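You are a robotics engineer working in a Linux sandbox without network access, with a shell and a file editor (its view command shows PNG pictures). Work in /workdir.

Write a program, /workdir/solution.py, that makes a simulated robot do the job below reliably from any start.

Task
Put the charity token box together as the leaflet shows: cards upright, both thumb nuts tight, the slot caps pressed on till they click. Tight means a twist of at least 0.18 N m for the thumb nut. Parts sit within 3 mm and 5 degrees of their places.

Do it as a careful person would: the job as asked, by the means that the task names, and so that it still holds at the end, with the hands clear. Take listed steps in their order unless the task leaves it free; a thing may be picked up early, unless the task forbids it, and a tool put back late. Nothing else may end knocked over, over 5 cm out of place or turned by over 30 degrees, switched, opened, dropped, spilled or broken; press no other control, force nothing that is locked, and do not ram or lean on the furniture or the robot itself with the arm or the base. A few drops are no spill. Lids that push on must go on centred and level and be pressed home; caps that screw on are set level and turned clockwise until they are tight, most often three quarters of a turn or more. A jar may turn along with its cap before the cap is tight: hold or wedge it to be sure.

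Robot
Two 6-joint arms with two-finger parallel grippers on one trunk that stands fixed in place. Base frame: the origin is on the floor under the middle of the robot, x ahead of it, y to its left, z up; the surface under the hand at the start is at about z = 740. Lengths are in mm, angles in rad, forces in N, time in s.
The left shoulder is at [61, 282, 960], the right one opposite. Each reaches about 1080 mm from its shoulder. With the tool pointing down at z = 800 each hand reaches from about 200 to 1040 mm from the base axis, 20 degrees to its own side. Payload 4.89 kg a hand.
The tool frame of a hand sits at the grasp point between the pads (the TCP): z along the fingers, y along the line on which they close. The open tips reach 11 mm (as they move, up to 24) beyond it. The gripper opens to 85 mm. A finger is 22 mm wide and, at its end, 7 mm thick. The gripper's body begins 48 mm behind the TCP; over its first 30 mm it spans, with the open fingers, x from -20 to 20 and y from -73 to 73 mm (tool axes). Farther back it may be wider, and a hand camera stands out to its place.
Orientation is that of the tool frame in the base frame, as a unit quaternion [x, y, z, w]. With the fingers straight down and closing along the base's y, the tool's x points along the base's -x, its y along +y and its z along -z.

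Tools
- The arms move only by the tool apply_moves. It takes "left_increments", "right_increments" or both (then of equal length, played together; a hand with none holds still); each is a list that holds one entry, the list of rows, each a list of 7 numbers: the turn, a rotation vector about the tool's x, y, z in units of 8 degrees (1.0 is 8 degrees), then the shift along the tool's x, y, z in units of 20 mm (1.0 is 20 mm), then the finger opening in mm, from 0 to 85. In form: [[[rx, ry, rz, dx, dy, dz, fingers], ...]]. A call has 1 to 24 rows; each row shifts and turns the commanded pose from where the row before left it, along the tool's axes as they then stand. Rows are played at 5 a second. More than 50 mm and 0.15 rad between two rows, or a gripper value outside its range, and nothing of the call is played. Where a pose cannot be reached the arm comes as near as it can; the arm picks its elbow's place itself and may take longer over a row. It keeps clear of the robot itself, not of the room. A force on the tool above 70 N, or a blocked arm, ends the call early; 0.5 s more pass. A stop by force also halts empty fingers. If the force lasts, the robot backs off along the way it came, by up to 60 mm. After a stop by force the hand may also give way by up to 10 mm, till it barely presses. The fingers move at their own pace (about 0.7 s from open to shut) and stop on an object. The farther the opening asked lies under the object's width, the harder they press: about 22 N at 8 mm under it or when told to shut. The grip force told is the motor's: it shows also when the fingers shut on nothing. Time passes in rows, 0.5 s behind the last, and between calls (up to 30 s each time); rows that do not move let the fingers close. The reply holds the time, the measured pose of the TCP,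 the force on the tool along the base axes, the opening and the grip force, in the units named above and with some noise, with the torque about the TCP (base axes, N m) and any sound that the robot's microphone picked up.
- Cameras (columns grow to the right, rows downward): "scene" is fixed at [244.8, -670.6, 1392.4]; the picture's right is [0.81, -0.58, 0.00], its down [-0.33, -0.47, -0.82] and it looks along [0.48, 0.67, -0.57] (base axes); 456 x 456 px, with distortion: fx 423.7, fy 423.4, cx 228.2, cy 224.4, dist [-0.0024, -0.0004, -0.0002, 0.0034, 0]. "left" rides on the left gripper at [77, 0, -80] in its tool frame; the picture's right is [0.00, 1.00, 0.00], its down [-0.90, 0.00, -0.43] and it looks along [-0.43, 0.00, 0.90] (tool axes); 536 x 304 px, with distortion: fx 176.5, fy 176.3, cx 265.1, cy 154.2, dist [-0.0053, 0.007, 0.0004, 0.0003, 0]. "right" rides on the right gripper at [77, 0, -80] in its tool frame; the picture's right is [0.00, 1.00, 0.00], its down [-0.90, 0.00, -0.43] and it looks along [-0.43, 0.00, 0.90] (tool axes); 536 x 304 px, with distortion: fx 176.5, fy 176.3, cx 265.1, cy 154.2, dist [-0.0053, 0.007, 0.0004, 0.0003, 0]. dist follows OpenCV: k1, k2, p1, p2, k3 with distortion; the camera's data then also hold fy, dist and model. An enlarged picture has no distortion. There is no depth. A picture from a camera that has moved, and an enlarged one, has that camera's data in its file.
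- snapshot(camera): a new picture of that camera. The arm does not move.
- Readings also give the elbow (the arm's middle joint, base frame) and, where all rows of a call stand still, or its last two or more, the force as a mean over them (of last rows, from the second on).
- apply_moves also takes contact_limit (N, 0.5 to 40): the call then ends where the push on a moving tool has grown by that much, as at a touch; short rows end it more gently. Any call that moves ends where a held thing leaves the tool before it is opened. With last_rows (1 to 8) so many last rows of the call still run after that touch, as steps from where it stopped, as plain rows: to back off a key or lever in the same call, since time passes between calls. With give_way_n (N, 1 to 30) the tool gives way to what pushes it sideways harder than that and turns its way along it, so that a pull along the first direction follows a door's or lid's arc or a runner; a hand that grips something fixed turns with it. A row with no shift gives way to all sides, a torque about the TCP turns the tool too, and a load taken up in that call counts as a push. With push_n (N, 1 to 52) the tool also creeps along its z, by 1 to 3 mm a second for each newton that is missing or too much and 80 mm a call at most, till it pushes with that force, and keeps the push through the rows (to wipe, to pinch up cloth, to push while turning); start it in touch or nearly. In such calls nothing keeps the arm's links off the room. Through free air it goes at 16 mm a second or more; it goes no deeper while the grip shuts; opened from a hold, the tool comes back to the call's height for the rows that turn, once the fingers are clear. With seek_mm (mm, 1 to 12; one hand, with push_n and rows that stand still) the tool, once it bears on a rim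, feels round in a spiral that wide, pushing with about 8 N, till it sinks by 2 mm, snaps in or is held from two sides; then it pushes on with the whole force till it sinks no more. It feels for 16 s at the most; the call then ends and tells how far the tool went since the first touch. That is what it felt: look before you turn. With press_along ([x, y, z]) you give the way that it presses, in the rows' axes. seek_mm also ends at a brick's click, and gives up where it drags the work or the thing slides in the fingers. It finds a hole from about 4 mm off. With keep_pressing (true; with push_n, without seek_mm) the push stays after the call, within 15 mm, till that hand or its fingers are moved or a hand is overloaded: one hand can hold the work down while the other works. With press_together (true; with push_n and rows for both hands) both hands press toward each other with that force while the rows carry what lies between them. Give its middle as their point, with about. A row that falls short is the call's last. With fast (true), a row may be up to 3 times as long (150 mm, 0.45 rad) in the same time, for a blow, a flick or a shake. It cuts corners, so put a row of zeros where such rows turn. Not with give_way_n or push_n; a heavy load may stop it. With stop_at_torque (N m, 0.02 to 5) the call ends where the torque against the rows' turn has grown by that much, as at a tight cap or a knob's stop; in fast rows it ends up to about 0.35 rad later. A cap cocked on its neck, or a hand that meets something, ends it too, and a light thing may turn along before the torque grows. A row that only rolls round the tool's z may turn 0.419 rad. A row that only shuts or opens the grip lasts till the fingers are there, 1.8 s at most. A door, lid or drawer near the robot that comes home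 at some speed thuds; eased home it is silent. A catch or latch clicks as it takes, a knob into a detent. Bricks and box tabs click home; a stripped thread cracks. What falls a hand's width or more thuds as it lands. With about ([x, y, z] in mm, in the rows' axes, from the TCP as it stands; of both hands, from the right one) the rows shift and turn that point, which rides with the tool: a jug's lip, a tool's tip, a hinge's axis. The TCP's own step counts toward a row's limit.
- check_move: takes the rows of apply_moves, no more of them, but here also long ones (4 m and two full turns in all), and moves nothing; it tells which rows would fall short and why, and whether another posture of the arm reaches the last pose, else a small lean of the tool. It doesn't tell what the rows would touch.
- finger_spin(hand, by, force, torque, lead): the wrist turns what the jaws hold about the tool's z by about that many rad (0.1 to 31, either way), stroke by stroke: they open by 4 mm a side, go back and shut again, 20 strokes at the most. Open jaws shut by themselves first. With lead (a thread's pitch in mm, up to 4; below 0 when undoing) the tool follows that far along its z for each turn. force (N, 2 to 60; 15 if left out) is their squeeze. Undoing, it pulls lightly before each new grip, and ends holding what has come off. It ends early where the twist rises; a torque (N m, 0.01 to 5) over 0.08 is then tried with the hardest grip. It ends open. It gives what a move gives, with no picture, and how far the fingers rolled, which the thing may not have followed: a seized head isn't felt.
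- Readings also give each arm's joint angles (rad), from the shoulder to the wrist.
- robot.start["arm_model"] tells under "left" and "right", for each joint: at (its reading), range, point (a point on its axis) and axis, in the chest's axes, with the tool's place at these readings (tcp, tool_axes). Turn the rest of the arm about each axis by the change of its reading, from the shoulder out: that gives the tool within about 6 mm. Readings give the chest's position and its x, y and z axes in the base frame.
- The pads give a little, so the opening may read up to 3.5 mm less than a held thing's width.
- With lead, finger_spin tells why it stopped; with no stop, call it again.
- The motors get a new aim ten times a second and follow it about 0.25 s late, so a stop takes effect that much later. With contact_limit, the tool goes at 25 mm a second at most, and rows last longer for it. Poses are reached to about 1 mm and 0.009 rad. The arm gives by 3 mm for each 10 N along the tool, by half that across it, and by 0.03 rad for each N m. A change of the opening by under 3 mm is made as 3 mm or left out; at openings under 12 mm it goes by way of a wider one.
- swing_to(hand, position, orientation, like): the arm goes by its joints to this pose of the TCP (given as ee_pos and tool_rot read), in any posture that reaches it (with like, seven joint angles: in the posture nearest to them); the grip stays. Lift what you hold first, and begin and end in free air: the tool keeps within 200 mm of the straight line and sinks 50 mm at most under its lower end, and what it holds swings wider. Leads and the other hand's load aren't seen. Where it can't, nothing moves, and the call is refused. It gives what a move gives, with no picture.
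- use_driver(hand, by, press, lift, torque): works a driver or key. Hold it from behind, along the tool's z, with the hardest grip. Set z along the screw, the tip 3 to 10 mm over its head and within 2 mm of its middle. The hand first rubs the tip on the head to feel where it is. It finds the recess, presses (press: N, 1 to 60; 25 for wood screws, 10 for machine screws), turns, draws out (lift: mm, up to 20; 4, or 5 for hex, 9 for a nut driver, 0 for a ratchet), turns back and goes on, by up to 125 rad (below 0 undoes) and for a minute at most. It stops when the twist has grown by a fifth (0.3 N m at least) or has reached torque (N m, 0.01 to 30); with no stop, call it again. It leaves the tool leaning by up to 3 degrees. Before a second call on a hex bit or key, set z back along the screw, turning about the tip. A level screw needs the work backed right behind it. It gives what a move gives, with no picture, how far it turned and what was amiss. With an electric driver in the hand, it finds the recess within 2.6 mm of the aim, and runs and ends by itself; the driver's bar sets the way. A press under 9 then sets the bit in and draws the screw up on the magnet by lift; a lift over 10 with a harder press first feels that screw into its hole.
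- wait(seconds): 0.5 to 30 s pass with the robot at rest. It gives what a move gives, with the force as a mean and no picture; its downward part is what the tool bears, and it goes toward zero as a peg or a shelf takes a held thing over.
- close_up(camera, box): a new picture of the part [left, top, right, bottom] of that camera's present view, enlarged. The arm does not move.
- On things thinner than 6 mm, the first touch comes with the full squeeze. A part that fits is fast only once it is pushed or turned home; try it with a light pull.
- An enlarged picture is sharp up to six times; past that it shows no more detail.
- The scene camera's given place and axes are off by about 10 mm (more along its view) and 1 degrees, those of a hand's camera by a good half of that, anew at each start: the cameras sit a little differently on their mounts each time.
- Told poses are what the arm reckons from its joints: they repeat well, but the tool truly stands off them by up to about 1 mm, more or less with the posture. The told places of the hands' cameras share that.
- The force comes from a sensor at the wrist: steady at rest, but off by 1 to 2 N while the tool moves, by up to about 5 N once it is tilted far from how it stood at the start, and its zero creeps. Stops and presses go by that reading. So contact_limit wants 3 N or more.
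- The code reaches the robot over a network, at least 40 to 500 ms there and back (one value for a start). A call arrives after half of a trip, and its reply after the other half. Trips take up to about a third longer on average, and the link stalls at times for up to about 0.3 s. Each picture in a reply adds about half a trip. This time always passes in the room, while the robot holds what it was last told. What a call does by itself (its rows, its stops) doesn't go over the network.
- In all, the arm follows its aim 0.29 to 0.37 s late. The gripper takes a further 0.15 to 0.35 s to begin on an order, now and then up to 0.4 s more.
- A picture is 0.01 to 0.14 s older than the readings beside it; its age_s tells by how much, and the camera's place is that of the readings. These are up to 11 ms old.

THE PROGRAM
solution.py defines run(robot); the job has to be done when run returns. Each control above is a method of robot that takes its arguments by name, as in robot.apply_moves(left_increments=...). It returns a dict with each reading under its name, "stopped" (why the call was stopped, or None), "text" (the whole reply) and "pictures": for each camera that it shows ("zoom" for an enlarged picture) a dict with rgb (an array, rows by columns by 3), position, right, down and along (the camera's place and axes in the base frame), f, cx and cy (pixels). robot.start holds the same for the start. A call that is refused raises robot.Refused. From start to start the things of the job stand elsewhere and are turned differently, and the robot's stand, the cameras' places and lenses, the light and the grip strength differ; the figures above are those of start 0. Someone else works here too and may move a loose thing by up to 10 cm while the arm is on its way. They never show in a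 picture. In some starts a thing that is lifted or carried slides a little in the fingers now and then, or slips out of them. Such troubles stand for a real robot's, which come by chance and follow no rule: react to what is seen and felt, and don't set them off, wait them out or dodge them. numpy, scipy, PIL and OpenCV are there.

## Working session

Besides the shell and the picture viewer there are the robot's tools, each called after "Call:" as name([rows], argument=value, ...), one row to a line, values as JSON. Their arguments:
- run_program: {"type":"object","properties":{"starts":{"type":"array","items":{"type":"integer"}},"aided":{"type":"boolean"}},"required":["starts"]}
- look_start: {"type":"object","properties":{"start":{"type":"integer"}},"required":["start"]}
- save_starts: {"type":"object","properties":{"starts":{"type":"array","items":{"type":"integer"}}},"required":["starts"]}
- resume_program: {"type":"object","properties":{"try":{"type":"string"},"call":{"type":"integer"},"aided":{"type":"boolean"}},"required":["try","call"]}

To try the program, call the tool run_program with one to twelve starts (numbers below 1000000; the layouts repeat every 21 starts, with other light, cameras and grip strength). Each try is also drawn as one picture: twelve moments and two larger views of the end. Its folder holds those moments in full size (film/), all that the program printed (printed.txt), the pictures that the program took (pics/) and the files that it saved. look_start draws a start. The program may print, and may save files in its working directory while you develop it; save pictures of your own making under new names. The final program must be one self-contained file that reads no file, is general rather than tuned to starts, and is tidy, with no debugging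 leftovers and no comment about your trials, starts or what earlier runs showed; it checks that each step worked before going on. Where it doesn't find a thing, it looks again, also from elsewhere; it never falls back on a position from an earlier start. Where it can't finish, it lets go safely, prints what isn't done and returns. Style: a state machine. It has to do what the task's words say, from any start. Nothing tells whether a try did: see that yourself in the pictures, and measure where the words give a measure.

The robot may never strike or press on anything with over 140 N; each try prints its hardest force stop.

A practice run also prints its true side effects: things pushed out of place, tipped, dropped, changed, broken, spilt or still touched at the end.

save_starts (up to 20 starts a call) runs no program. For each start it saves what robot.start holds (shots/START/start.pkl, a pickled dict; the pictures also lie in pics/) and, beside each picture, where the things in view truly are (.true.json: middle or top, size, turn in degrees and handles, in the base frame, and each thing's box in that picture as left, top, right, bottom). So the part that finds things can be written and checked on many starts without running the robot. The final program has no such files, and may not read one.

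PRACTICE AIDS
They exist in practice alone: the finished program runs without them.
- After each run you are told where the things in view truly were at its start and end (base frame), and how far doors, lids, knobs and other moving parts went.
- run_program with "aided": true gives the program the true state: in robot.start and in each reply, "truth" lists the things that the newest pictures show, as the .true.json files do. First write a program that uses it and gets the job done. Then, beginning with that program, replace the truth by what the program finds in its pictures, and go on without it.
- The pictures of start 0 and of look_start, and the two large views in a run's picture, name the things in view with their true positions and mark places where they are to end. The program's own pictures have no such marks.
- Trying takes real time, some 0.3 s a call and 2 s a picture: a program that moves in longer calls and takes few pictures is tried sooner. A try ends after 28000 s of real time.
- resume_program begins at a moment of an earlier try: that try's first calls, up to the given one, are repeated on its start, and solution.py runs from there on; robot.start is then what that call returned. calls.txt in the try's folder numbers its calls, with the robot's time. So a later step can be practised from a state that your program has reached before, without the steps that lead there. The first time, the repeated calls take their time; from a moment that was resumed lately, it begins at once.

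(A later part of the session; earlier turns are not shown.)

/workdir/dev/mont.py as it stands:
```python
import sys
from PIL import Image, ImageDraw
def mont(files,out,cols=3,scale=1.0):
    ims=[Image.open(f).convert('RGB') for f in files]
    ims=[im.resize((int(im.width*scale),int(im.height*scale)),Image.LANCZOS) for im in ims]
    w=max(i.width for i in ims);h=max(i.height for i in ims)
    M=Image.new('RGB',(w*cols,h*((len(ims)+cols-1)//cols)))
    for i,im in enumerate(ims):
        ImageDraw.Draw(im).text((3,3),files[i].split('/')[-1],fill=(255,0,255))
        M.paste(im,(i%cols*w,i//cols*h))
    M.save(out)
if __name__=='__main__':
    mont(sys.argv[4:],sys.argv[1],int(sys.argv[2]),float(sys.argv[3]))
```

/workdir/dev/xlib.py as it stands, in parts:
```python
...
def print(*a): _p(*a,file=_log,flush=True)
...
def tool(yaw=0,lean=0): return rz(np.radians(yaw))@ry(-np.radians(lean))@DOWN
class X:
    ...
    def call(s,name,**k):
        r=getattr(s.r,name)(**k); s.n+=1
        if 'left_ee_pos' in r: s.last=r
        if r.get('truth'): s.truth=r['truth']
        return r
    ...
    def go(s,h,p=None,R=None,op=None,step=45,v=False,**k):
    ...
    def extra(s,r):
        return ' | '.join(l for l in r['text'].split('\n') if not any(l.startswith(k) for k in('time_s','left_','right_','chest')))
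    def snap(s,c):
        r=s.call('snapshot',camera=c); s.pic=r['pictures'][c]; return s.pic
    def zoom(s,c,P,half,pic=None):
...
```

View /workdir/view/a.png

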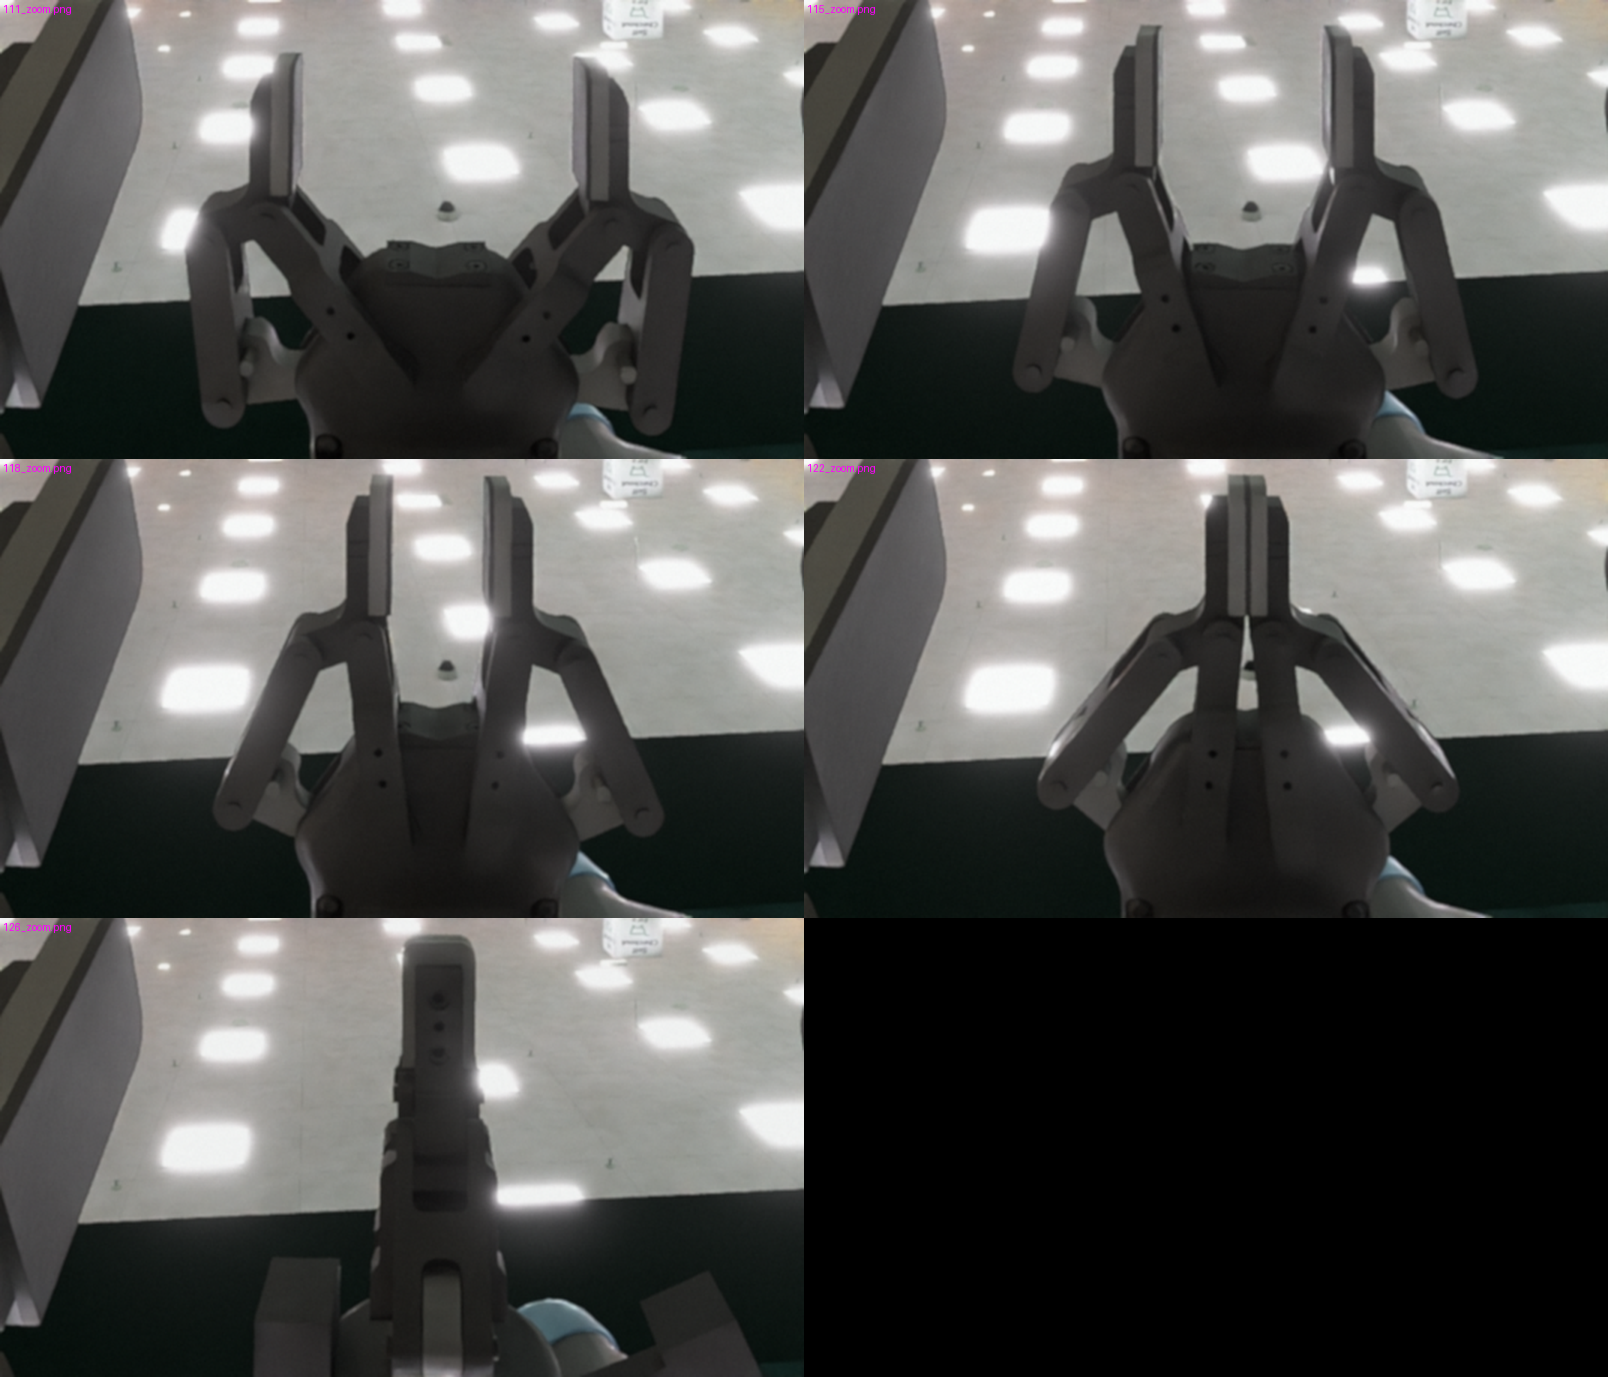

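```bash
cd /workdir; cat > dev/off.py <<'E'
import numpy as np, json, glob, cv2, os
from PIL import Image
from scipy.spatial.transform import Rotation as Rot
from scipy import ndimage as ndi
np.set_printoptions(precision=2,suppress=True,linewidth=170)
def rz(a): c,s=np.cos(a),np.sin(a); return np.array([[c,-s,0],[s,c,0],[0,0,1]])
class P:
    def __init__(s,f):
        s.file=f; d=json.load(open(f[:-4]+'.json')); s.rgb=np.array(Image.open(f).convert('RGB'))
        s.C=np.array(d['position']); R=np.array([d['right'],d['down'],d['along']]).T; u,_,v=np.linalg.svd(R); s.R=u@v
        s.f,s.cx,s.cy=d['f'],d['cx'],d['cy']; s.d=d
    def cam(s,he): return s.C+s.R@he[:3], s.R@Rot.from_rotvec(he[3:6]/1000).as_matrix()
    def proj(s,X,he,off=0):
        C,R=s.cam(he); q=(X-C)@R; return q[...,:2]/q[...,2:]*s.f+[s.cx+off,s.cy+off]
    def back(s,uv,z,he):
        C,R=s.cam(he); d=np.c_[(uv-[s.cx,s.cy])/s.f,np.ones(len(uv))]@R.T; return C+d*((z-C[2])/d[:,2])[:,None]
def green(rgb):
    a=cv2.GaussianBlur(rgb.astype(np.float32),(0,0),0.8); return (a[...,1]-a[...,0])/(a[...,1]+a[...,0]+10)
def search(img,uv,n,k,sign=-1):
    "img HxW; strongest step along n"
    s=np.arange(-k-1,k+1.01,0.5); t=np.c_[-n[:,1],n[:,0]]
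    pr=0
    for a in(-1,0,1):
        q=uv[:,None]+s[None,:,None]*n[:,None]+a*t[:,None]
        pr=pr+cv2.remap(img,q[...,0].astype(np.float32),q[...,1].astype(np.float32),cv2.INTER_LINEAR,borderMode=cv2.BORDER_REPLICATE)/3
    g=ndi.gaussian_filter1d(pr,1.5,axis=1,order=1)*2
    g=np.abs(g) if sign==0 else g*sign
    i=np.argmax(g[:,2:-2],1)+2; r=np.arange(len(i)); a,b,c=g[r,i-1],g[r,i],g[r,i+1]
    ok=(b>=a)&(b>=c)&(uv[:,0]>3)&(uv[:,1]>3)&(uv[:,0]<img.shape[1]-4)&(uv[:,1]<img.shape[0]-4)
    return s[i]+0.25*(a-c)/np.minimum(a-2*b+c,-1e-9),b*ok
E
cat > dev/ba.py <<'E'
import sys; sys.path.insert(0,'dev')
from off import *
from scipy.optimize import least_squares
import pickle
def outline(L,W):
    xy=[];n=[]
    for s in(-1,1):
        for x in np.linspace(-.485,.485,60): xy.append([x*L,s*W/2]); n.append([0,s])
        for y in np.linspace(-.46,.46,24): xy.append([s*L/2,y*W]); n.append([s,0])
    return np.array(xy),np.array(n,float)
def run(d,truth):
    files=sorted(glob.glob(d+'/pics/*zoom.png')); lines=[l for l in open(d+'/log.txt') if ' zoom ' in l]
    out={}
    for h in('left','right'):
        pics=[P(f) for f,l in zip(files,lines) if l.split()[2]==h]
        allp=pics; pics=[p for p in pics if p.f<560]
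        for p in pics: p.g=green(p.rgb); p.l=p.rgb.astype(np.float32).mean(2)
        x=np.r_[np.zeros(6),truth[0],truth[1],740,np.radians(truth[2])*1000,300,120,12,0,0]
        def model(x,p,vis=None):
            xy,n=outline(x[10],x[11]); R=rz(x[9]/1000); X=np.c_[xy,np.zeros(len(xy))]@R.T+x[6:9]; N=np.c_[n,np.zeros(len(n))]@R.T
            if vis is None: vis=((p.cam(x[:6])[0]-X)*N).sum(1)>0
            X[:,2]+=np.where(vis,0,x[12]); return X,N,vis
        for k in(16,16,10,5,3,3,3):
            obs=[]
            for p in pics:
                X,N,vis=model(x,p); uv=p.proj(X,x[:6],x[14]); t=p.proj(X+np.cross(N,[0,0,1]),x[:6],x[14])-uv; n=np.c_[-t[:,1],t[:,0]]; n/=np.linalg.norm(n,axis=1)[:,None]
                n*=np.sign(((p.proj(X+N,x[:6],x[14])-uv)*n).sum(1))[:,None]
                e,s=search(p.g,uv,n,k); ok=s>0.03
                if k<5:
                    e2,s2=search(p.l,uv,n,k,1); ok&=(s2>8)&(abs(e2-e)<2); e=e2
                obs.append((vis,uv+e[:,None]*n,n,ok))
            def res(x,split=False):
                r=[(((p.proj(model(x,p,v)[0],x[:6],x[14])-q)*n).sum(1)+x[13])[ok] for p,(v,q,n,ok) in zip(pics,obs)]
                if split: return r
                return np.r_[np.concatenate(r),(x[10:12]-[300,120])*(3 if k<5 else 30),(x[12:]-[12,0,0])*(.1 if k<5 else 30),(x[8]-740)*.1]
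            x=least_squares(res,x,loss='soft_l1',f_scale=.5).x
        print(d,h,'he',x[:6],'pose',x[6:9],np.degrees(x[9]/1000).round(2),'shape',x[10:])
        print('   rms',np.array([np.sqrt(np.mean(np.clip(r,-2,2)**2)) for r in res(x,True)]),[len(r) for r in res(x,True)])
        out[h]=(x,[p.file for p in allp])
    return out
R={}
for d,t in(('runs/008_start1',(819,48,-97)),('runs/008_start8',(856,95,-93)),('runs/008_start4',(790,-33,-89))): R[d]=run(d,t)
pickle.dump(R,open('dev/ba.pkl','wb'))
E
python3 dev/ba.py
```

```text
runs/008_start1 left he [ -8.67   4.37  -0.93  -6.76  -8.84 -12.41] pose [818.34  47.85 742.31] -96.53 shape [300.02 119.85  13.87   0.15  -0.51]
   rms [0.23 0.33 0.33 0.25 0.27 0.21 0.7  0.27 0.33 0.25 0.25 0.26] [160, 159, 131, 127, 128, 147, 99, 99, 146, 128, 142, 88]
runs/008_start1 right he [ -7.68   1.27   2.64  -0.43 -10.16  -5.54] pose [818.34  48.2  743.91] -96.41 shape [299.97 119.99  11.2   -0.07  -0.56]
   rms [0.56 0.57 0.35 0.33 0.36 0.25 0.69 0.48 0.27 0.28 0.24 0.57] [153, 132, 135, 127, 127, 148, 100, 97, 148, 128, 144, 101]
runs/008_start8 left he [ 8.53 -0.61 -3.02  7.86 -3.46  2.37] pose [855.8   94.25 743.18] -92.83 shape [299.91 120.03  13.41  -0.07  -0.38]
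   rms [0.27 0.55 0.21 0.28 0.28 0.27 0.8  0.44 0.27 0.17 0.24 0.64] [161, 146, 146, 129, 135, 149, 108, 135, 150, 132, 147, 113]
runs/008_start8 right he [ 0.46  4.17 -6.39  1.94 -1.12 -1.23] pose [855.74  94.89 753.13] -92.64 shape [299.91 119.86   3.2    0.19  -0.99]
   rms [0.48 0.43 0.53 0.28 0.29 0.24 0.78 0.28 0.34 0.2  0.32 0.73] [118, 117, 135, 129, 131, 148, 114, 122, 147, 130, 150, 128]
runs/008_start4 left he [-3.57  2.46 11.8  -0.04 -1.16  0.08] pose [790.26 -33.15 743.42] -89.33 shape [299.9  119.82  12.78   0.08  -0.58]
   rms [0.19 0.41 0.34 0.2  0.27 0.33 0.53 0.32 0.31 0.22 0.24 0.65] [161, 150, 139, 124, 127, 143, 95, 97, 140, 125, 145, 98]
runs/008_start4 right he [  0.4   -7.12   9.82  -6.07 -10.68   3.04] pose [790.79 -33.5  744.  ] -89.49 shape [300.01 120.08  13.44  -0.1   -0.66]
   rms [0.36 0.44 0.3  0.31 0.39 0.24 0.44 0.35 0.25 0.23 0.3  0.7 ] [161, 152, 143, 128, 127, 143, 85, 108, 144, 128, 145, 100]
```

```bash
cd /workdir; cat > dev/rect.py <<'E'
import sys; sys.path.insert(0,'dev')
from off import *
import pickle
R=pickle.load(open('dev/ba.pkl','rb'))
def rect(p,x,z,xs,ys,S=5):
    gx,gy=np.meshgrid(np.arange(xs[0],xs[1],1/S),np.arange(ys[1],ys[0],-1/S))
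    X=np.stack([gx,gy,0*gx],-1)@rz(x[9]/1000).T+[x[6],x[7],z]; uv=p.proj(X,x[:6],-.5).astype(np.float32)
    im=cv2.remap(p.rgb,uv[...,0],uv[...,1],cv2.INTER_CUBIC)
    im=(255*(im/255.)**.7).astype(np.uint8)
    for v in range(xs[0],xs[1],10): im[:(12 if v%50==0 else 5),int((v-xs[0])*S)]=[255,0,0]
    for v in range(ys[1],ys[0],-10): im[int((ys[1]-v)*S),:(12 if v%50==0 else 5)]=[255,0,0]
    return im
if __name__=='__main__':
    x,fs=R['runs/008_start1']['left']
    ims=[rect(P(fs[i]),x,z,(-160,160),(-70,70),3) for i,z in((0,756),(0,764),(1,764),(10,756))]
    a=np.vstack([np.hstack(ims[:2]),np.hstack(ims[2:])])
    b=np.hstack([cv2.resize(P(fs[i]).rgb,(960,548),interpolation=cv2.INTER_CUBIC) for i in(12,1)])
    Image.fromarray(np.vstack([a,b])).save('view/a.png')
E
python3 dev/rect.py
```

```text
(no output)
```

View /workdir/view/a.png

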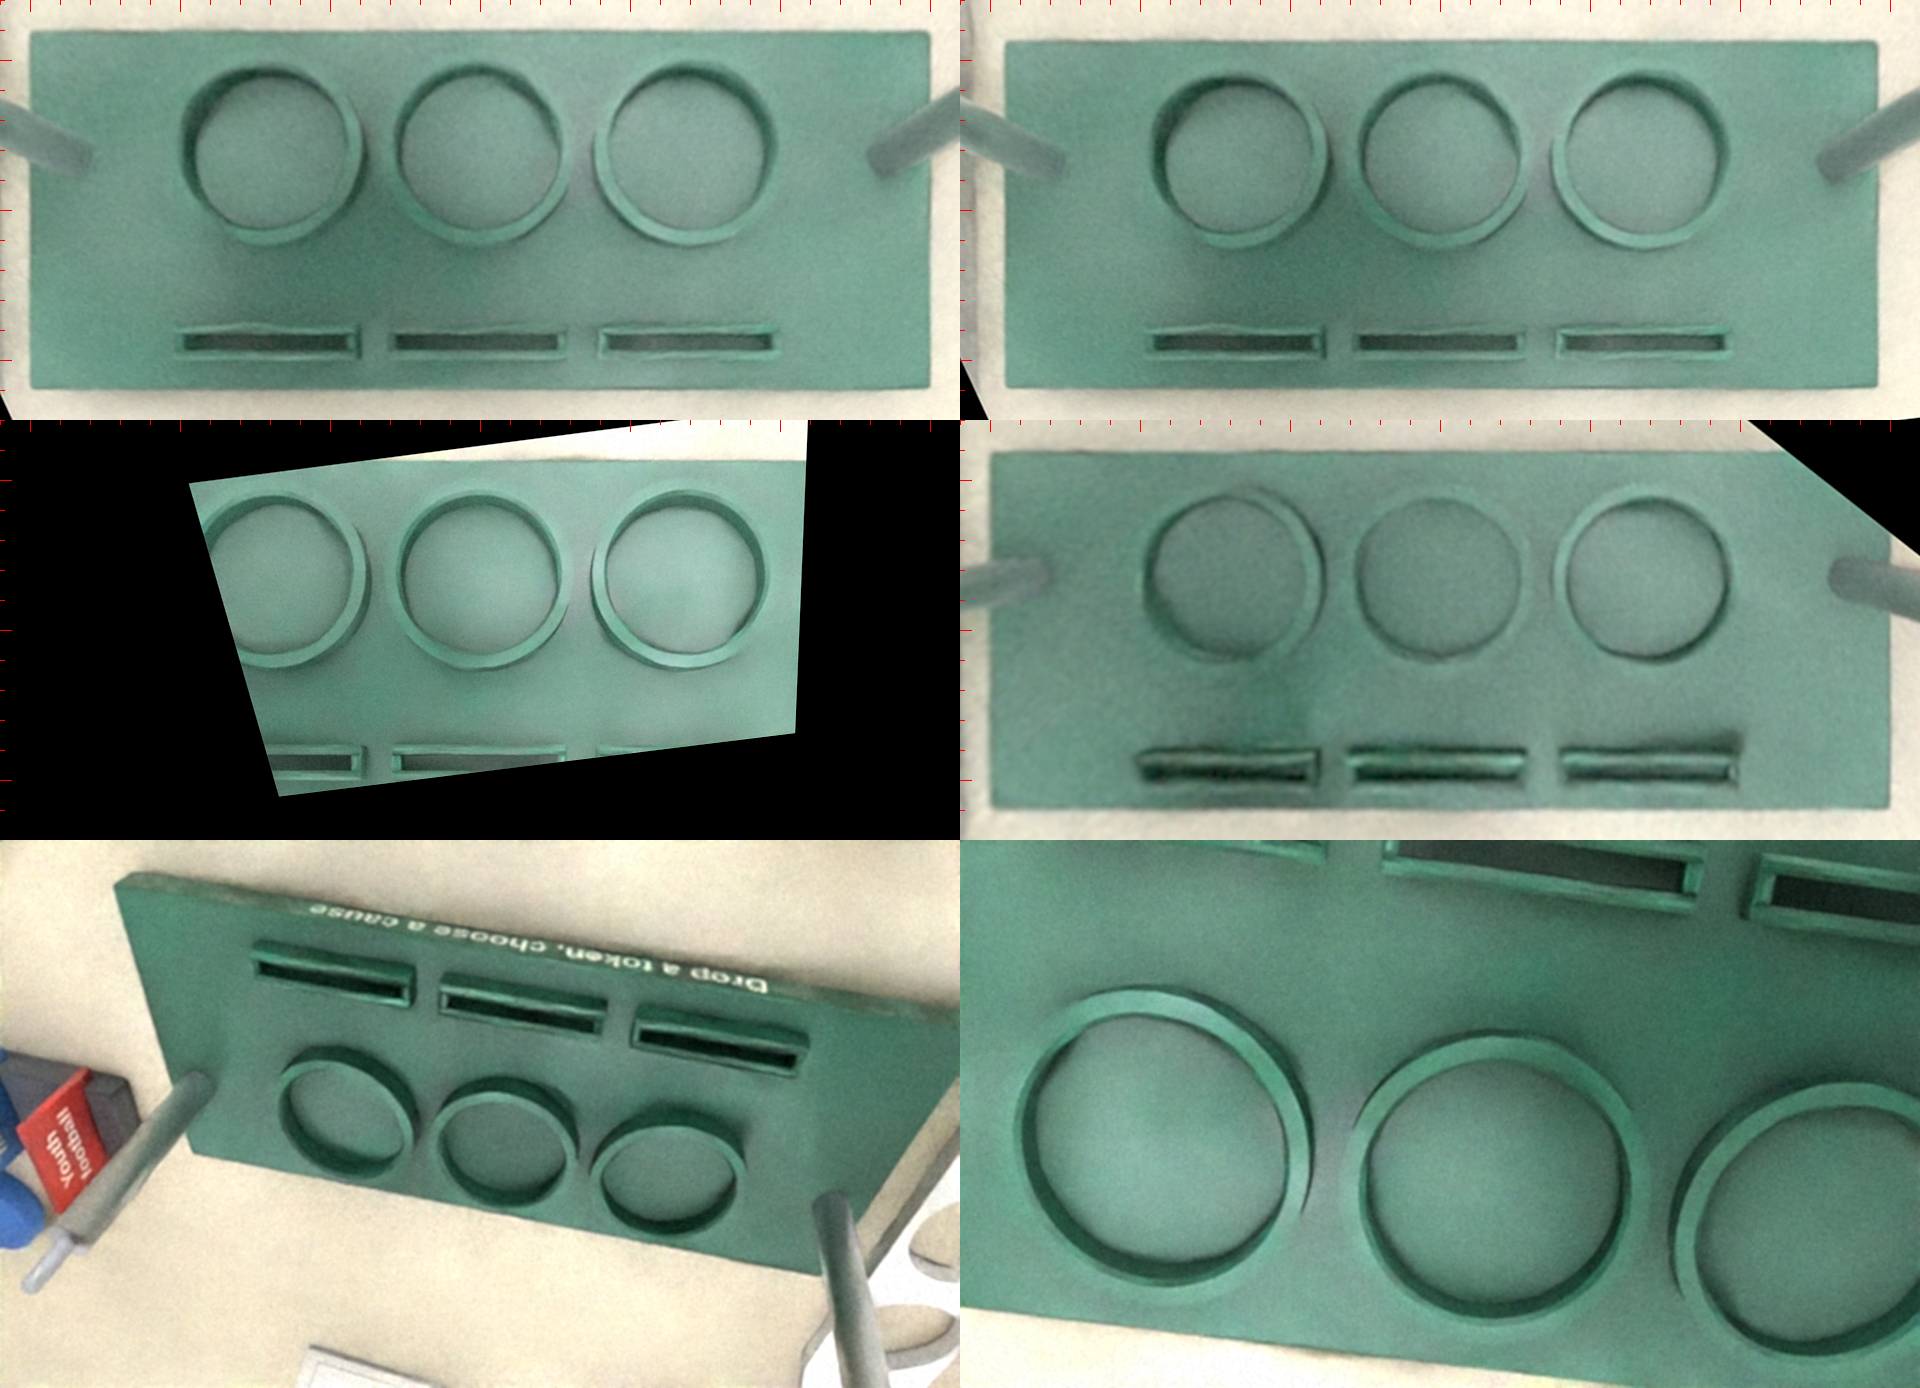

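```bash
cd /workdir; cat > dev/shape.py <<'E'
import sys; sys.path.insert(0,'dev')
from off import *
from rect import rect
import pickle
R=pickle.load(open('dev/ba.pkl','rb'))
# average rectified gradient pictures over all views, at several heights
pics=[(P(f),x) for d in R for h in R[d] for x,fs in [R[d][h]] for f in fs]
def stack(z,xs,ys,S,minf=0):
    gx,gy=np.meshgrid(np.arange(xs[0],xs[1],1/S),np.arange(ys[1],ys[0],-1/S)); acc=0;n=0
    for p,x in pics:
        if p.f<minf: continue
        X=np.stack([gx,gy,0*gx],-1)@rz(x[9]/1000).T+[x[6],x[7],x[8]+x[12]+z]; uv=p.proj(X,x[:6],-.5).astype(np.float32)
        im=cv2.remap(np.log(p.rgb.astype(np.float32).mean(2)+10),uv[...,0],uv[...,1],cv2.INTER_CUBIC,borderValue=np.nan)
        im=ndi.gaussian_filter(im,1); g=np.hypot(*np.gradient(im))*S; ok=np.isfinite(g)
        w=p.f/300
        acc=acc+w*np.where(ok,np.minimum(g,.25),0); n=n+w*ok
    return acc/np.maximum(n,1e-6),gx,gy
ims=[]
for z in(0,4,6,8,10,12):
    g,gx,gy=stack(z,(-10,110),(-62,62),5); ims.append(np.clip(g*1500,0,255).astype(np.uint8))
    r=np.hypot(gx-68,gy-18); pr=[g[(abs(r-a)<.15)].mean() for a in np.arange(24,31,.25)]
    print(z,'ring',np.round(np.array(pr)*100).astype(int))
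    print('  slot y',np.round(g[(gy[:,0]<-37)&(gy[:,0]>-53)][:,(abs(gx[0]-68)<20)].mean(1)[::2]*100).astype(int), gy[(gy[:,0]<-37),0][0])
Image.fromarray(np.vstack([np.hstack(ims[:3]),np.hstack(ims[3:])])).save('view/a.png')
E
python3 dev/shape.py; python3 - <<'E'
import pickle,sys,json
sys.path.insert(0,'/workdir/dev')
from mont import mont
R=pickle.load(open('/workdir/dev/ba.pkl','rb'))
fs=[f for d in R for h in R[d] for f in R[d][h][1] if json.load(open(f[:-4]+'.json'))['f']>800]
print(len(fs)); mont(fs[:16],'/workdir/view/b.png',4,0.8)
E
```

```text
0 ring [ 9 10 11 11 13 14 15 16 16 16 16 15 15 14 14 14 14 13 13 13 13 13 13 13 13 14 14 14]
  slot y [12 14 15 16 17 17 17 18 20 21 21 20 18 16 14 13 13 12 13 14 14 14 15 17 17 17 18 17 16 16 16 17 17 15 14 11  9  7  6  5] -37.00000000000141
4 ring [13 14 16 16 16 16 15 14 13 12 12 13 13 13 14 14 14 14 14 14 14 14 13 12 11 11 10 10]
  slot y [12 14 15 15 16 16 17 19 19 20 20 19 19 18 17 14 13 12 12 11 12 15 16 19 20 19 19 18 16 16 16 15 15 13 12 12 11  8  7  6] -37.00000000000141
6 ring [13 14 14 15 15 14 14 13 13 14 14 14 15 15 15 14 14 13 13 12 12 12 12 11 11 10  9  8]
  slot y [11 12 13 14 16 16 16 18 19 20 20 20 20 18 17 15 13 11 11 12 13 15 17 18 20 21 20 19 17 16 16 15 14 12 10 11 10  9  8  7] -37.00000000000141
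8 ring [11 11 12 13 13 14 14 15 16 17 17 17 17 16 15 14 12 10  9  9  9  9  9 10 10 10  9  9]
  slot y [10 11 13 13 16 16 15 15 17 20 22 23 21 18 16 14 12 11 11 12 13 14 16 19 22 22 21 19 16 15 15 15 14 12 10  9 10  9  8  6] -37.00000000000141
10 ring [10 10 11 12 13 15 16 17 18 19 20 19 17 16 13 11  9  8  6  5  5  5  6  7  8  9 10 10]
  slot y [ 8 10 12 14 14 16 14 12 14 19 24 24 23 19 16 14 13 13 12 12 12 13 15 19 22 23 22 20 15 13 12 13 15 15 12  9  8  8  8  7] -37.00000000000141
12 ring [11 11 12 14 15 16 17 17 16 16 16 17 18 17 14 10  7  5  4  3  3  3  3  4  5  7  9 10]
  slot y [ 8  9 11 12 13 14 14 13 15 17 21 23 22 20 17 16 15 14 13 12 12 13 15 17 21 22 22 20 16 12 11 11 13 14 13 11  9  8  8  7] -37.00000000000141
24
```

View /workdir/view/a.png

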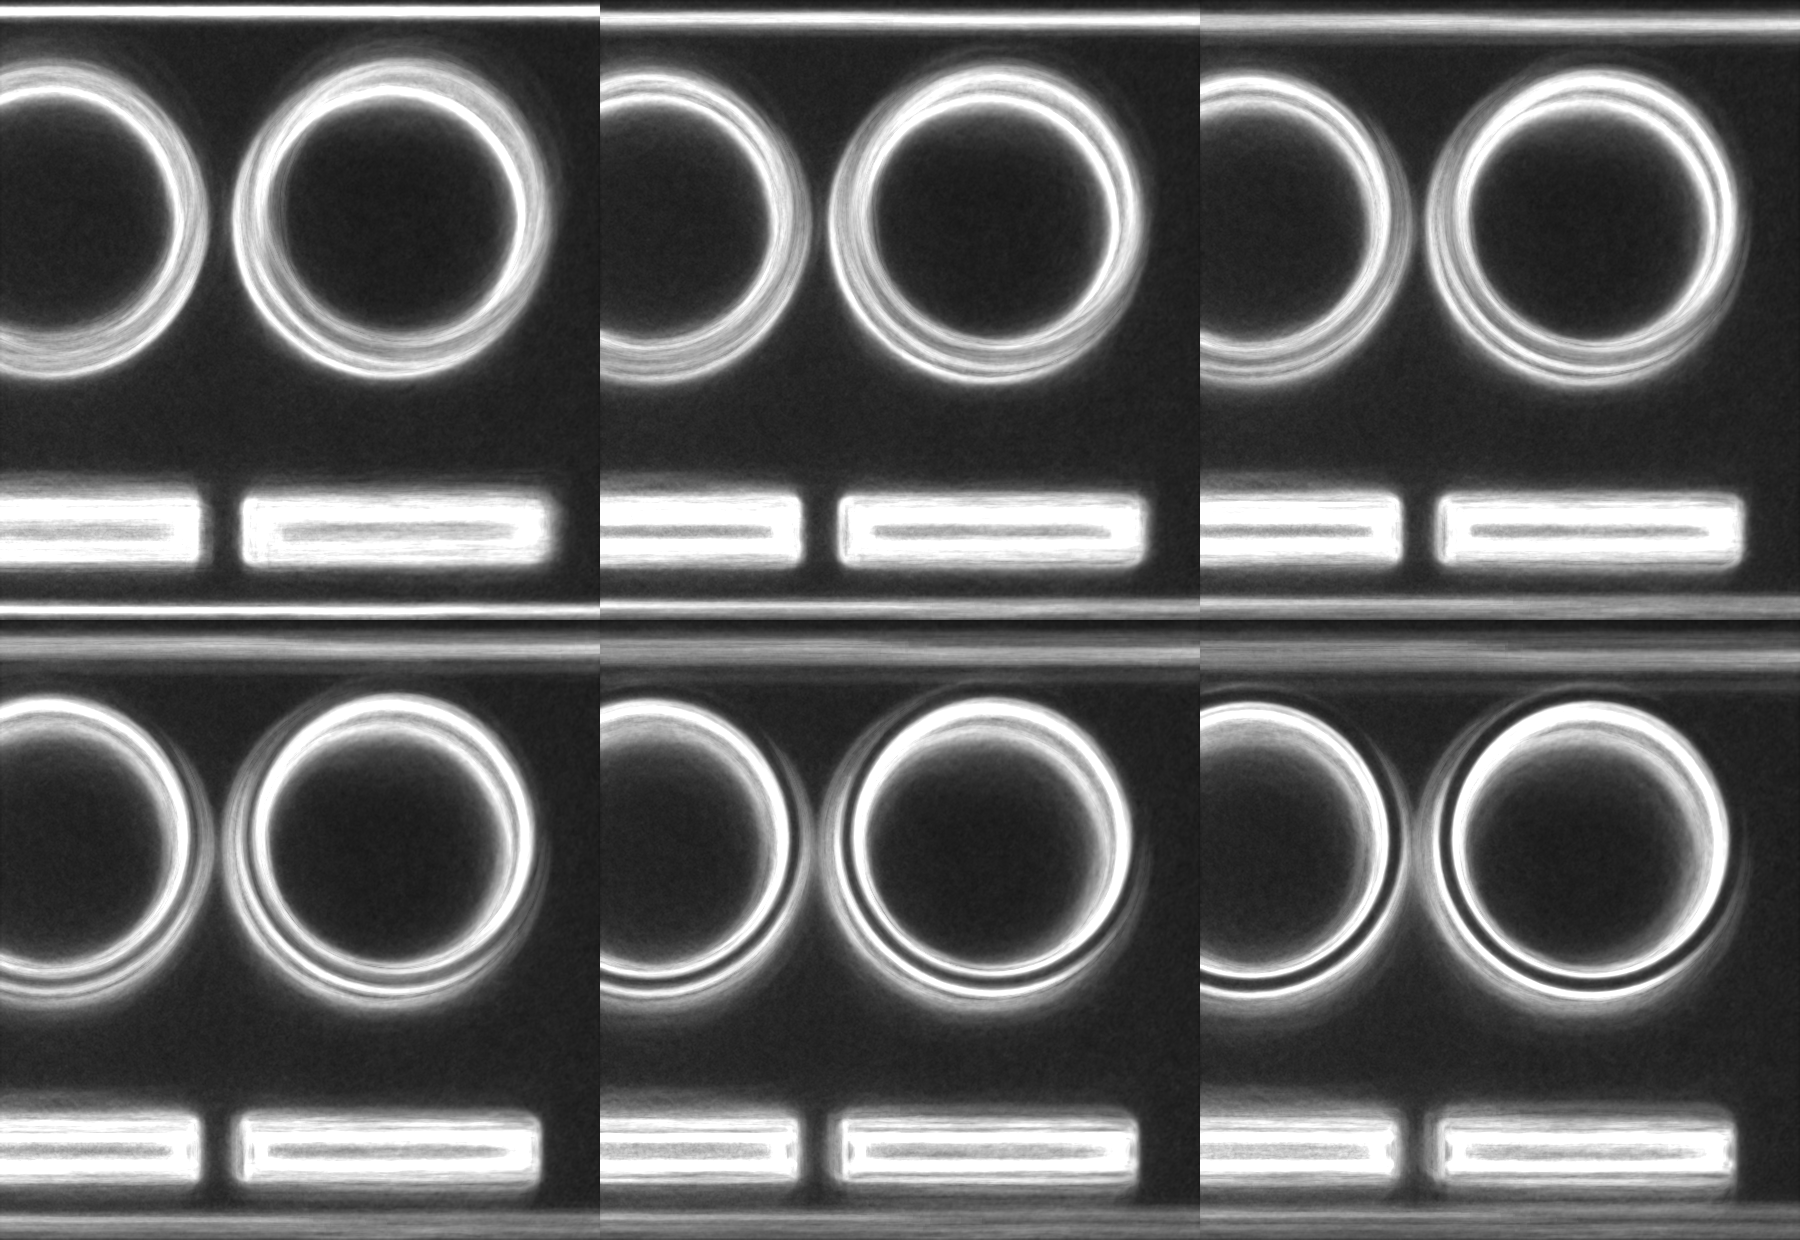

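View /workdir/view/b.png

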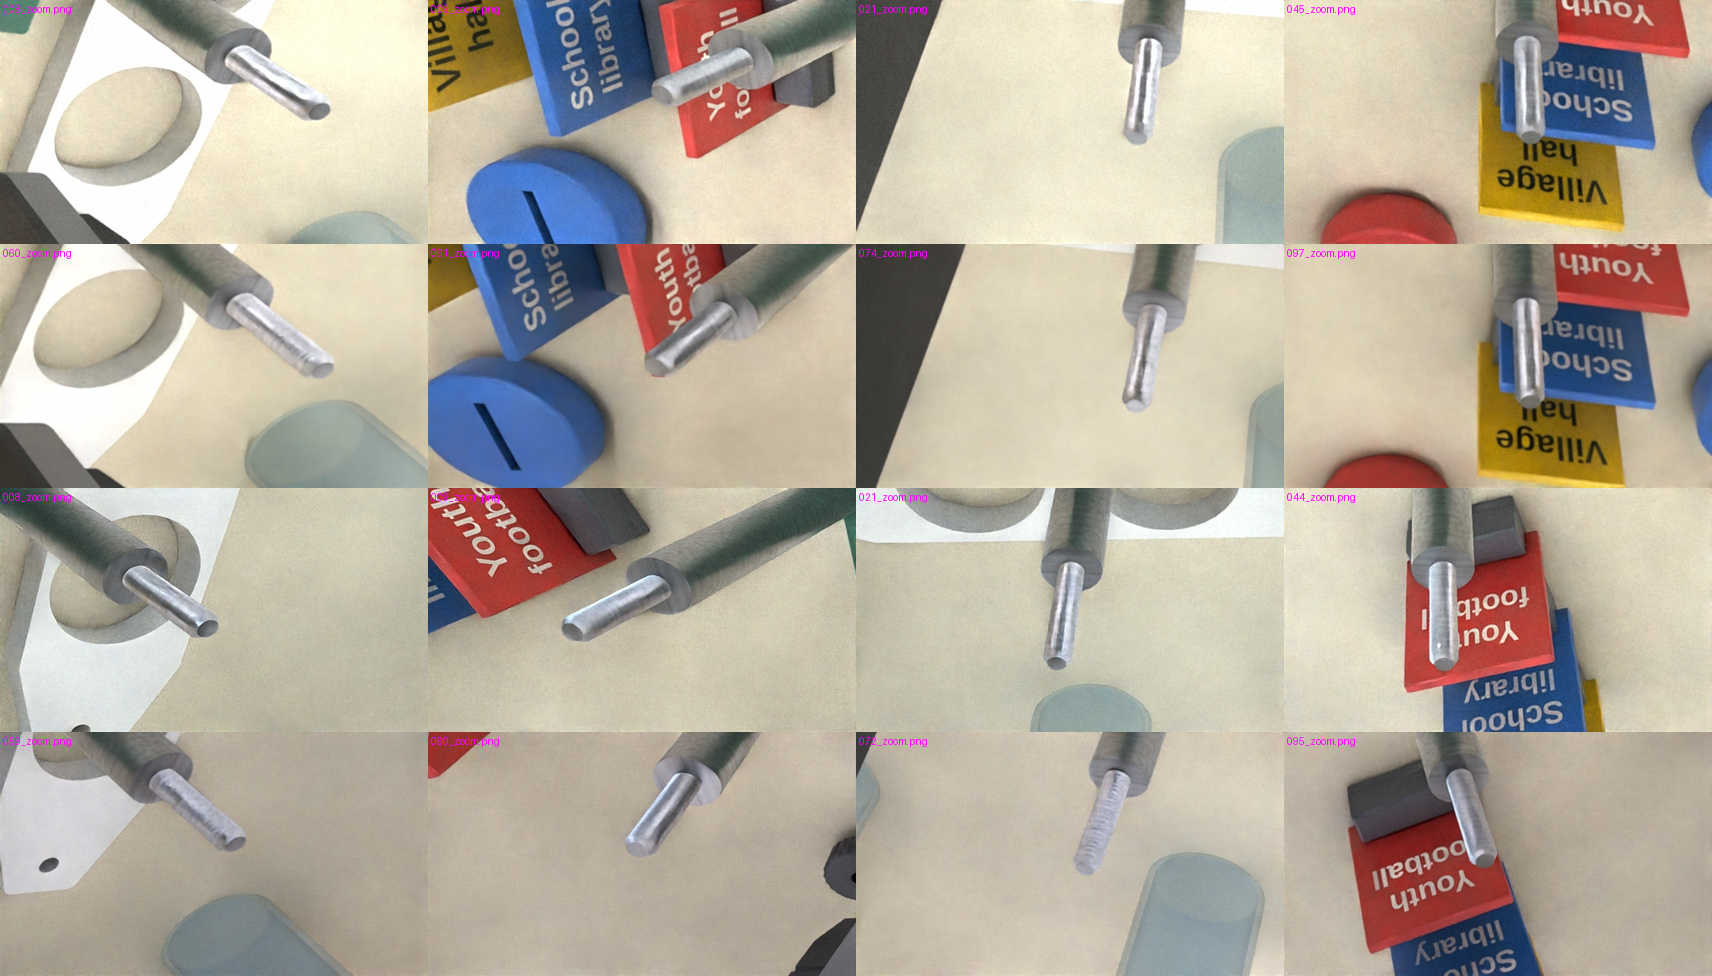

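```bash
cd /workdir; cat > dev/shape2.py <<'E'
import sys; sys.path.insert(0,'dev')
from off import *
import pickle
from scipy.optimize import least_squares
R=pickle.load(open('dev/ba.pkl','rb'))
pics=[(P(f),x) for d in R for h in R[d] for x,fs in [R[d][h]] for f in fs]
for p,x in pics: p.l=np.log(p.rgb.astype(np.float32).mean(2)+10)
def W(X,x): return X@rz(x[9]/1000).T+[x[6],x[7],x[8]+x[12]]
def fit(name,model,s0,sign,minf=340,ks=(3,2,2,1.5)):
    s=np.array(s0,float)
    for k in ks:
        obs=[]
        for p,x in pics:
            if p.f<minf: continue
            C=(p.cam(x[:6])[0]-[x[6],x[7],x[8]+x[12]])@rz(x[9]/1000)
            X,N,ok=model(s,C); uv=p.proj(W(X,x),x[:6],-.5)
            T=np.cross(N,[0,0,1.]) if 'rod' not in name else N*0+[0,0,1.]
            t=p.proj(W(X+T*.1,x),x[:6],-.5)-uv; n=np.c_[-t[:,1],t[:,0]]; n/=np.linalg.norm(n,axis=1)[:,None]
            n*=np.sign(((p.proj(W(X+N*.1,x),x[:6],-.5)-uv)*n).sum(1))[:,None]
            e,st=search(p.l,uv,n,int(np.ceil(k*p.f/400)),sign); obs.append((p,x,C,uv+e[:,None]*n,n,ok&(st>.04)))
        def res(s): return np.concatenate([((p.proj(W(model(s,C)[0],x),x[:6],-.5)-q)*n).sum(1)[ok] for p,x,C,q,n,ok in obs])
        s=least_squares(lambda v:np.r_[res(v),(v-s0)*.01],s,loss='cauchy',f_scale=.5).x
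    print(name,s,len(res(s)),np.median(abs(res(s))).round(2))
th=np.linspace(0,2*np.pi,60,endpoint=False); U=np.tile(np.c_[np.cos(th),np.sin(th),0*th],(3,1)); I=np.repeat([-1,0,1],60)
def ring(facing):
    def m(s,C):
        X=U*s[3]+np.c_[I*s[0],0*I+s[1],0*I+s[2]]; d=C-X; d/=np.linalg.norm(d,axis=1)[:,None]
        return X,U,(d*U).sum(1)*facing>.15
    return m
fit('ring top inner',ring(-1),[68,18,8,26.3],1)
fit('ring bottom inner',ring(-1),[68,18,0,26],-1)
fit('ring top outer',ring(1),[68,18,8,30],-1)
fit('ring bottom outer',ring(1),[68,18,0,30],1)
def slot(s,C):
    X=[];N=[]
    for i in(-1,0,1):
        for g in(-1,1):
            for a in np.linspace(-22,22,15): X.append([i*s[0]+a,s[1]+g*s[3]/2,s[2]]); N.append([0,g,0])
            for a in(-.7,.7): X.append([i*s[0]+g*s[4]/2,s[1]+a,s[2]]); N.append([g,0,0])
    return np.array(X),np.array(N,float),np.ones(len(X),bool)
fit('slot',slot,[68,-44,10,5.5,52],1)
def rod(z0,z1):
    def m(s,C):
        X=[];N=[]
        for i in(-1,1):
            c=np.array([i*s[0],s[1],0]); d=C-c; d[2]=0; L=np.linalg.norm(d); d/=L; t=np.array([-d[1],d[0],0])
            for g in(-1,1):
                n=d*s[2]/L+g*t*np.sqrt(max(0,1-(s[2]/L)**2))
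                for z in np.linspace(z0,z1,12): X.append(c+n*s[2]+[0,0,z]); N.append(n)
        return np.array(X),np.array(N),np.ones(len(X),bool)
    return m
fit('rod',rod(40,90),[136,18,7],0,ks=(4,3,2,2)); fit('rod stud',rod(104,118),[136,18,3],0,minf=800,ks=(3,2,1,1))
def sh(s,C):
    X=U[:120]*s[3]+np.c_[np.repeat([-1,1],60)*s[0],np.zeros(120)+s[1],np.zeros(120)+s[2]]; return X,U[:120],np.ones(120,bool)
for z in(97,100): fit('shoulder',sh,[136,18,z,7],0,minf=800,ks=(4,2,1,1))
fit('tip',sh,[136,18,123,2],0,minf=800,ks=(2,1,1,1))
E
python3 dev/shape2.py
```

```text
ring top inner [68.16 18.01 10.47 25.98] 2195 0.46
ring bottom inner [68.19 17.91  1.05 25.78] 2170 0.5
ring top outer [68.17 18.05 12.12 31.1 ] 1364 0.3
ring bottom outer [68.24 18.05  1.31 31.26] 1326 0.37
slot [ 68.05 -44.08  10.04   5.39  51.79] 2803 0.4
rod [135.51  18.23   6.9 ] 1022 0.59
rod stud [134.92  17.96   2.9 ] 481 1.45
shoulder [135.28  18.12  99.47   6.99] 970 1.07
shoulder [135.28  18.13  99.47   6.99] 971 1.08
tip [135.24  18.08 122.62   1.96] 1210 1.15
```

```bash
cd /workdir; cat > dev/x4.py <<'E'
def run(robot):
    x=X(robot); T=x.truth
    get=lambda n:[t for t in T if n in t['name']]
    B=np.array([790.5,-33.3,756]); by=-89.4; RB=rz(np.radians(by))
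    at=lambda a,b,z: B+RB@[a,b,z]
    home={'left':[550,420,1000],'right':[550,-420,1000]}
    for h in home: x.go(h,home[h],tool())
    def fine(h,p,R,**k):
        x.go(h,p,R,**k); x.go(h,p,R,**k)
    def grip(h,op):
        x.open[h]=op; r=x.call('apply_moves',**{h+'_increments':[[[0,0,0,0,0,0,op]]]}); print('grip',r[h+'_opening'],r[h+'_grip_force'],r[h+'_force'],x.extra(r))
    def tr(n):
        x.snap('scene'); print('TRUTH',[(t['name'],(RB.T@(np.array(t['centre'])-B)).round(1).tolist(),t['yaw'],t['tilt']) for t in x.truth if n in t['name'] or 'base' in t['name']])
    h='right'
    for col,sx,yaw in(('red',68,90),('blue',-68,-90),('yellow',0,90)):
        t=get(col+' cause')[0]; c=np.array(t['centre']); R=tool(t['yaw'])
        x.go(h,[c[0],c[1],920],R,op=24); fine(h,[c[0],c[1],835],R); x.zoom(h,c,50); x.go(h,[c[0],c[1],799],R,contact_limit=6); grip(h,0)
        x.go(h,[c[0],c[1],840],R,step=15,v=True); x.go(h,[c[0],c[1],950],R)
        R=tool(by+90+yaw); p=at(sx,-44,54)
        x.go(h,p+[0,0,140],R); fine(h,p+[0,0,22],R); x.snap(h); x.zoom(h,p-[0,0,25],50)
        x.go(h,p-[0,0,3],R,step=4,contact_limit=8,v=True); grip(h,20); x.go(h,p+[0,0,140],R); tr(col+' cause')
    x.go(h,home[h],tool())
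    h='left'
    for t,sx in zip(get('tube'),(68,0,-68)):
        c=np.array(t['centre']); R=tool(0)
        x.go(h,[c[0],c[1],950],R,op=75); fine(h,[c[0],c[1],880],R); x.zoom(h,c+[0,0,20],60); x.go(h,[c[0],c[1],838],R,contact_limit=6); grip(h,40)
        x.go(h,[c[0],c[1],1010],R); R=tool(by); p=at(sx,18,98)
        x.go(h,p+[0,0,156],R); fine(h,p+[0,0,22],R); x.snap(h); x.zoom(h,p-[0,0,40],70)
        x.go(h,p-[0,0,3],R,step=4,contact_limit=8,v=True); grip(h,62); x.go(h,p+[0,0,100],R); tr('tube')
    t=get('plate')[0]; c=np.array(t['centre']); R=tool(t['yaw'])
    x.go(h,[c[0]-40,c[1],930],R,op=80); fine(h,[c[0],c[1],790],R); x.go(h,[c[0],c[1],761],R,contact_limit=6); grip(h,50); x.snap(h)
    x.go(h,[c[0],c[1],790],R); x.go(h,[c[0]-15,c[1],920],R); tr('plate')
    R=tool(by); p=at(0,18,99.5+21); x.go(h,p+[0,0,44],R); fine(h,p+[0,0,30],R); x.snap(h); tr('plate')
    x.go(h,p-[0,0,3],R,step=4,contact_limit=8,v=True); grip(h,75); x.go(h,p+[0,0,80],R); tr('plate'); x.zoom(h,p,80)
    x.go(h,home[h],tool())
E
cat dev/xlib.py dev/x4.py > solution.py
```

```text
(no output)
```

Call:
run_program(starts=[4], aided=true)

```text
start 4: the program ran to its end; ended at 167 s after 122 calls; force stops 0; side effects: none; picture: runs/009_start4/film.png
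truly, at the start (base frame, mm): token tube middle [648.0, 85.0, 791.0], turned -109.0 degrees; token tube middle [689.0, 266.0, 791.0], turned -135.0 degrees; token tube middle [797.0, 236.0, 791.0], turned -161.0 degrees; top plate middle [918.0, 73.0, 746.0], turned -81.0 degrees; blue cause card middle [912.0, -317.0, 770.0], turned -7.0 degrees; yellow cause card middle [907.0, -359.0, 770.0], turned -7.0 degrees; red cause card middle [917.0, -275.0, 770.0], turned -7.0 degrees; thumb nut middle [911.0, -476.0, 748.0], turned -30.0 degrees; thumb nut middle [668.0, -41.0, 748.0], turned -98.0 degrees; blue slot cap middle [815.0, -324.0, 749.0], turned -75.0 degrees; yellow slot cap middle [655.0, -358.0, 749.0], turned -92.0 degrees; red slot cap middle [821.0, -431.0, 749.0], turned 7.0 degrees; card rack middle [912.0, -317.0, 748.0], turned -97.0 degrees; token box base middle [790.0, -33.0, 809.0], turned -89.0 degrees
truly, at the end (base frame, mm): token tube middle [810.0, -101.0, 809.0], turned 161.0 degrees; token tube middle [809.0, -33.0, 809.0], turned 135.0 degrees; token tube middle [808.0, 35.0, 809.0], turned 109.0 degrees; top plate middle [809.0, -33.0, 862.0], turned -89.0 degrees; blue cause card middle [745.0, 33.0, 783.0], turned -89.0 degrees; yellow cause card middle [746.0, -33.0, 783.0], turned 90.0 degrees; red cause card middle [747.0, -101.0, 783.0], turned 90.0 degrees; thumb nut middle [911.0, -476.0, 748.0], turned -30.0 degrees; thumb nut middle [668.0, -41.0, 748.0], turned -98.0 degrees; blue slot cap middle [815.0, -324.0, 749.0], turned -75.0 degrees; yellow slot cap middle [655.0, -358.0, 749.0], turned -92.0 degrees; red slot cap middle [821.0, -431.0, 749.0], turned 7.0 degrees
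```

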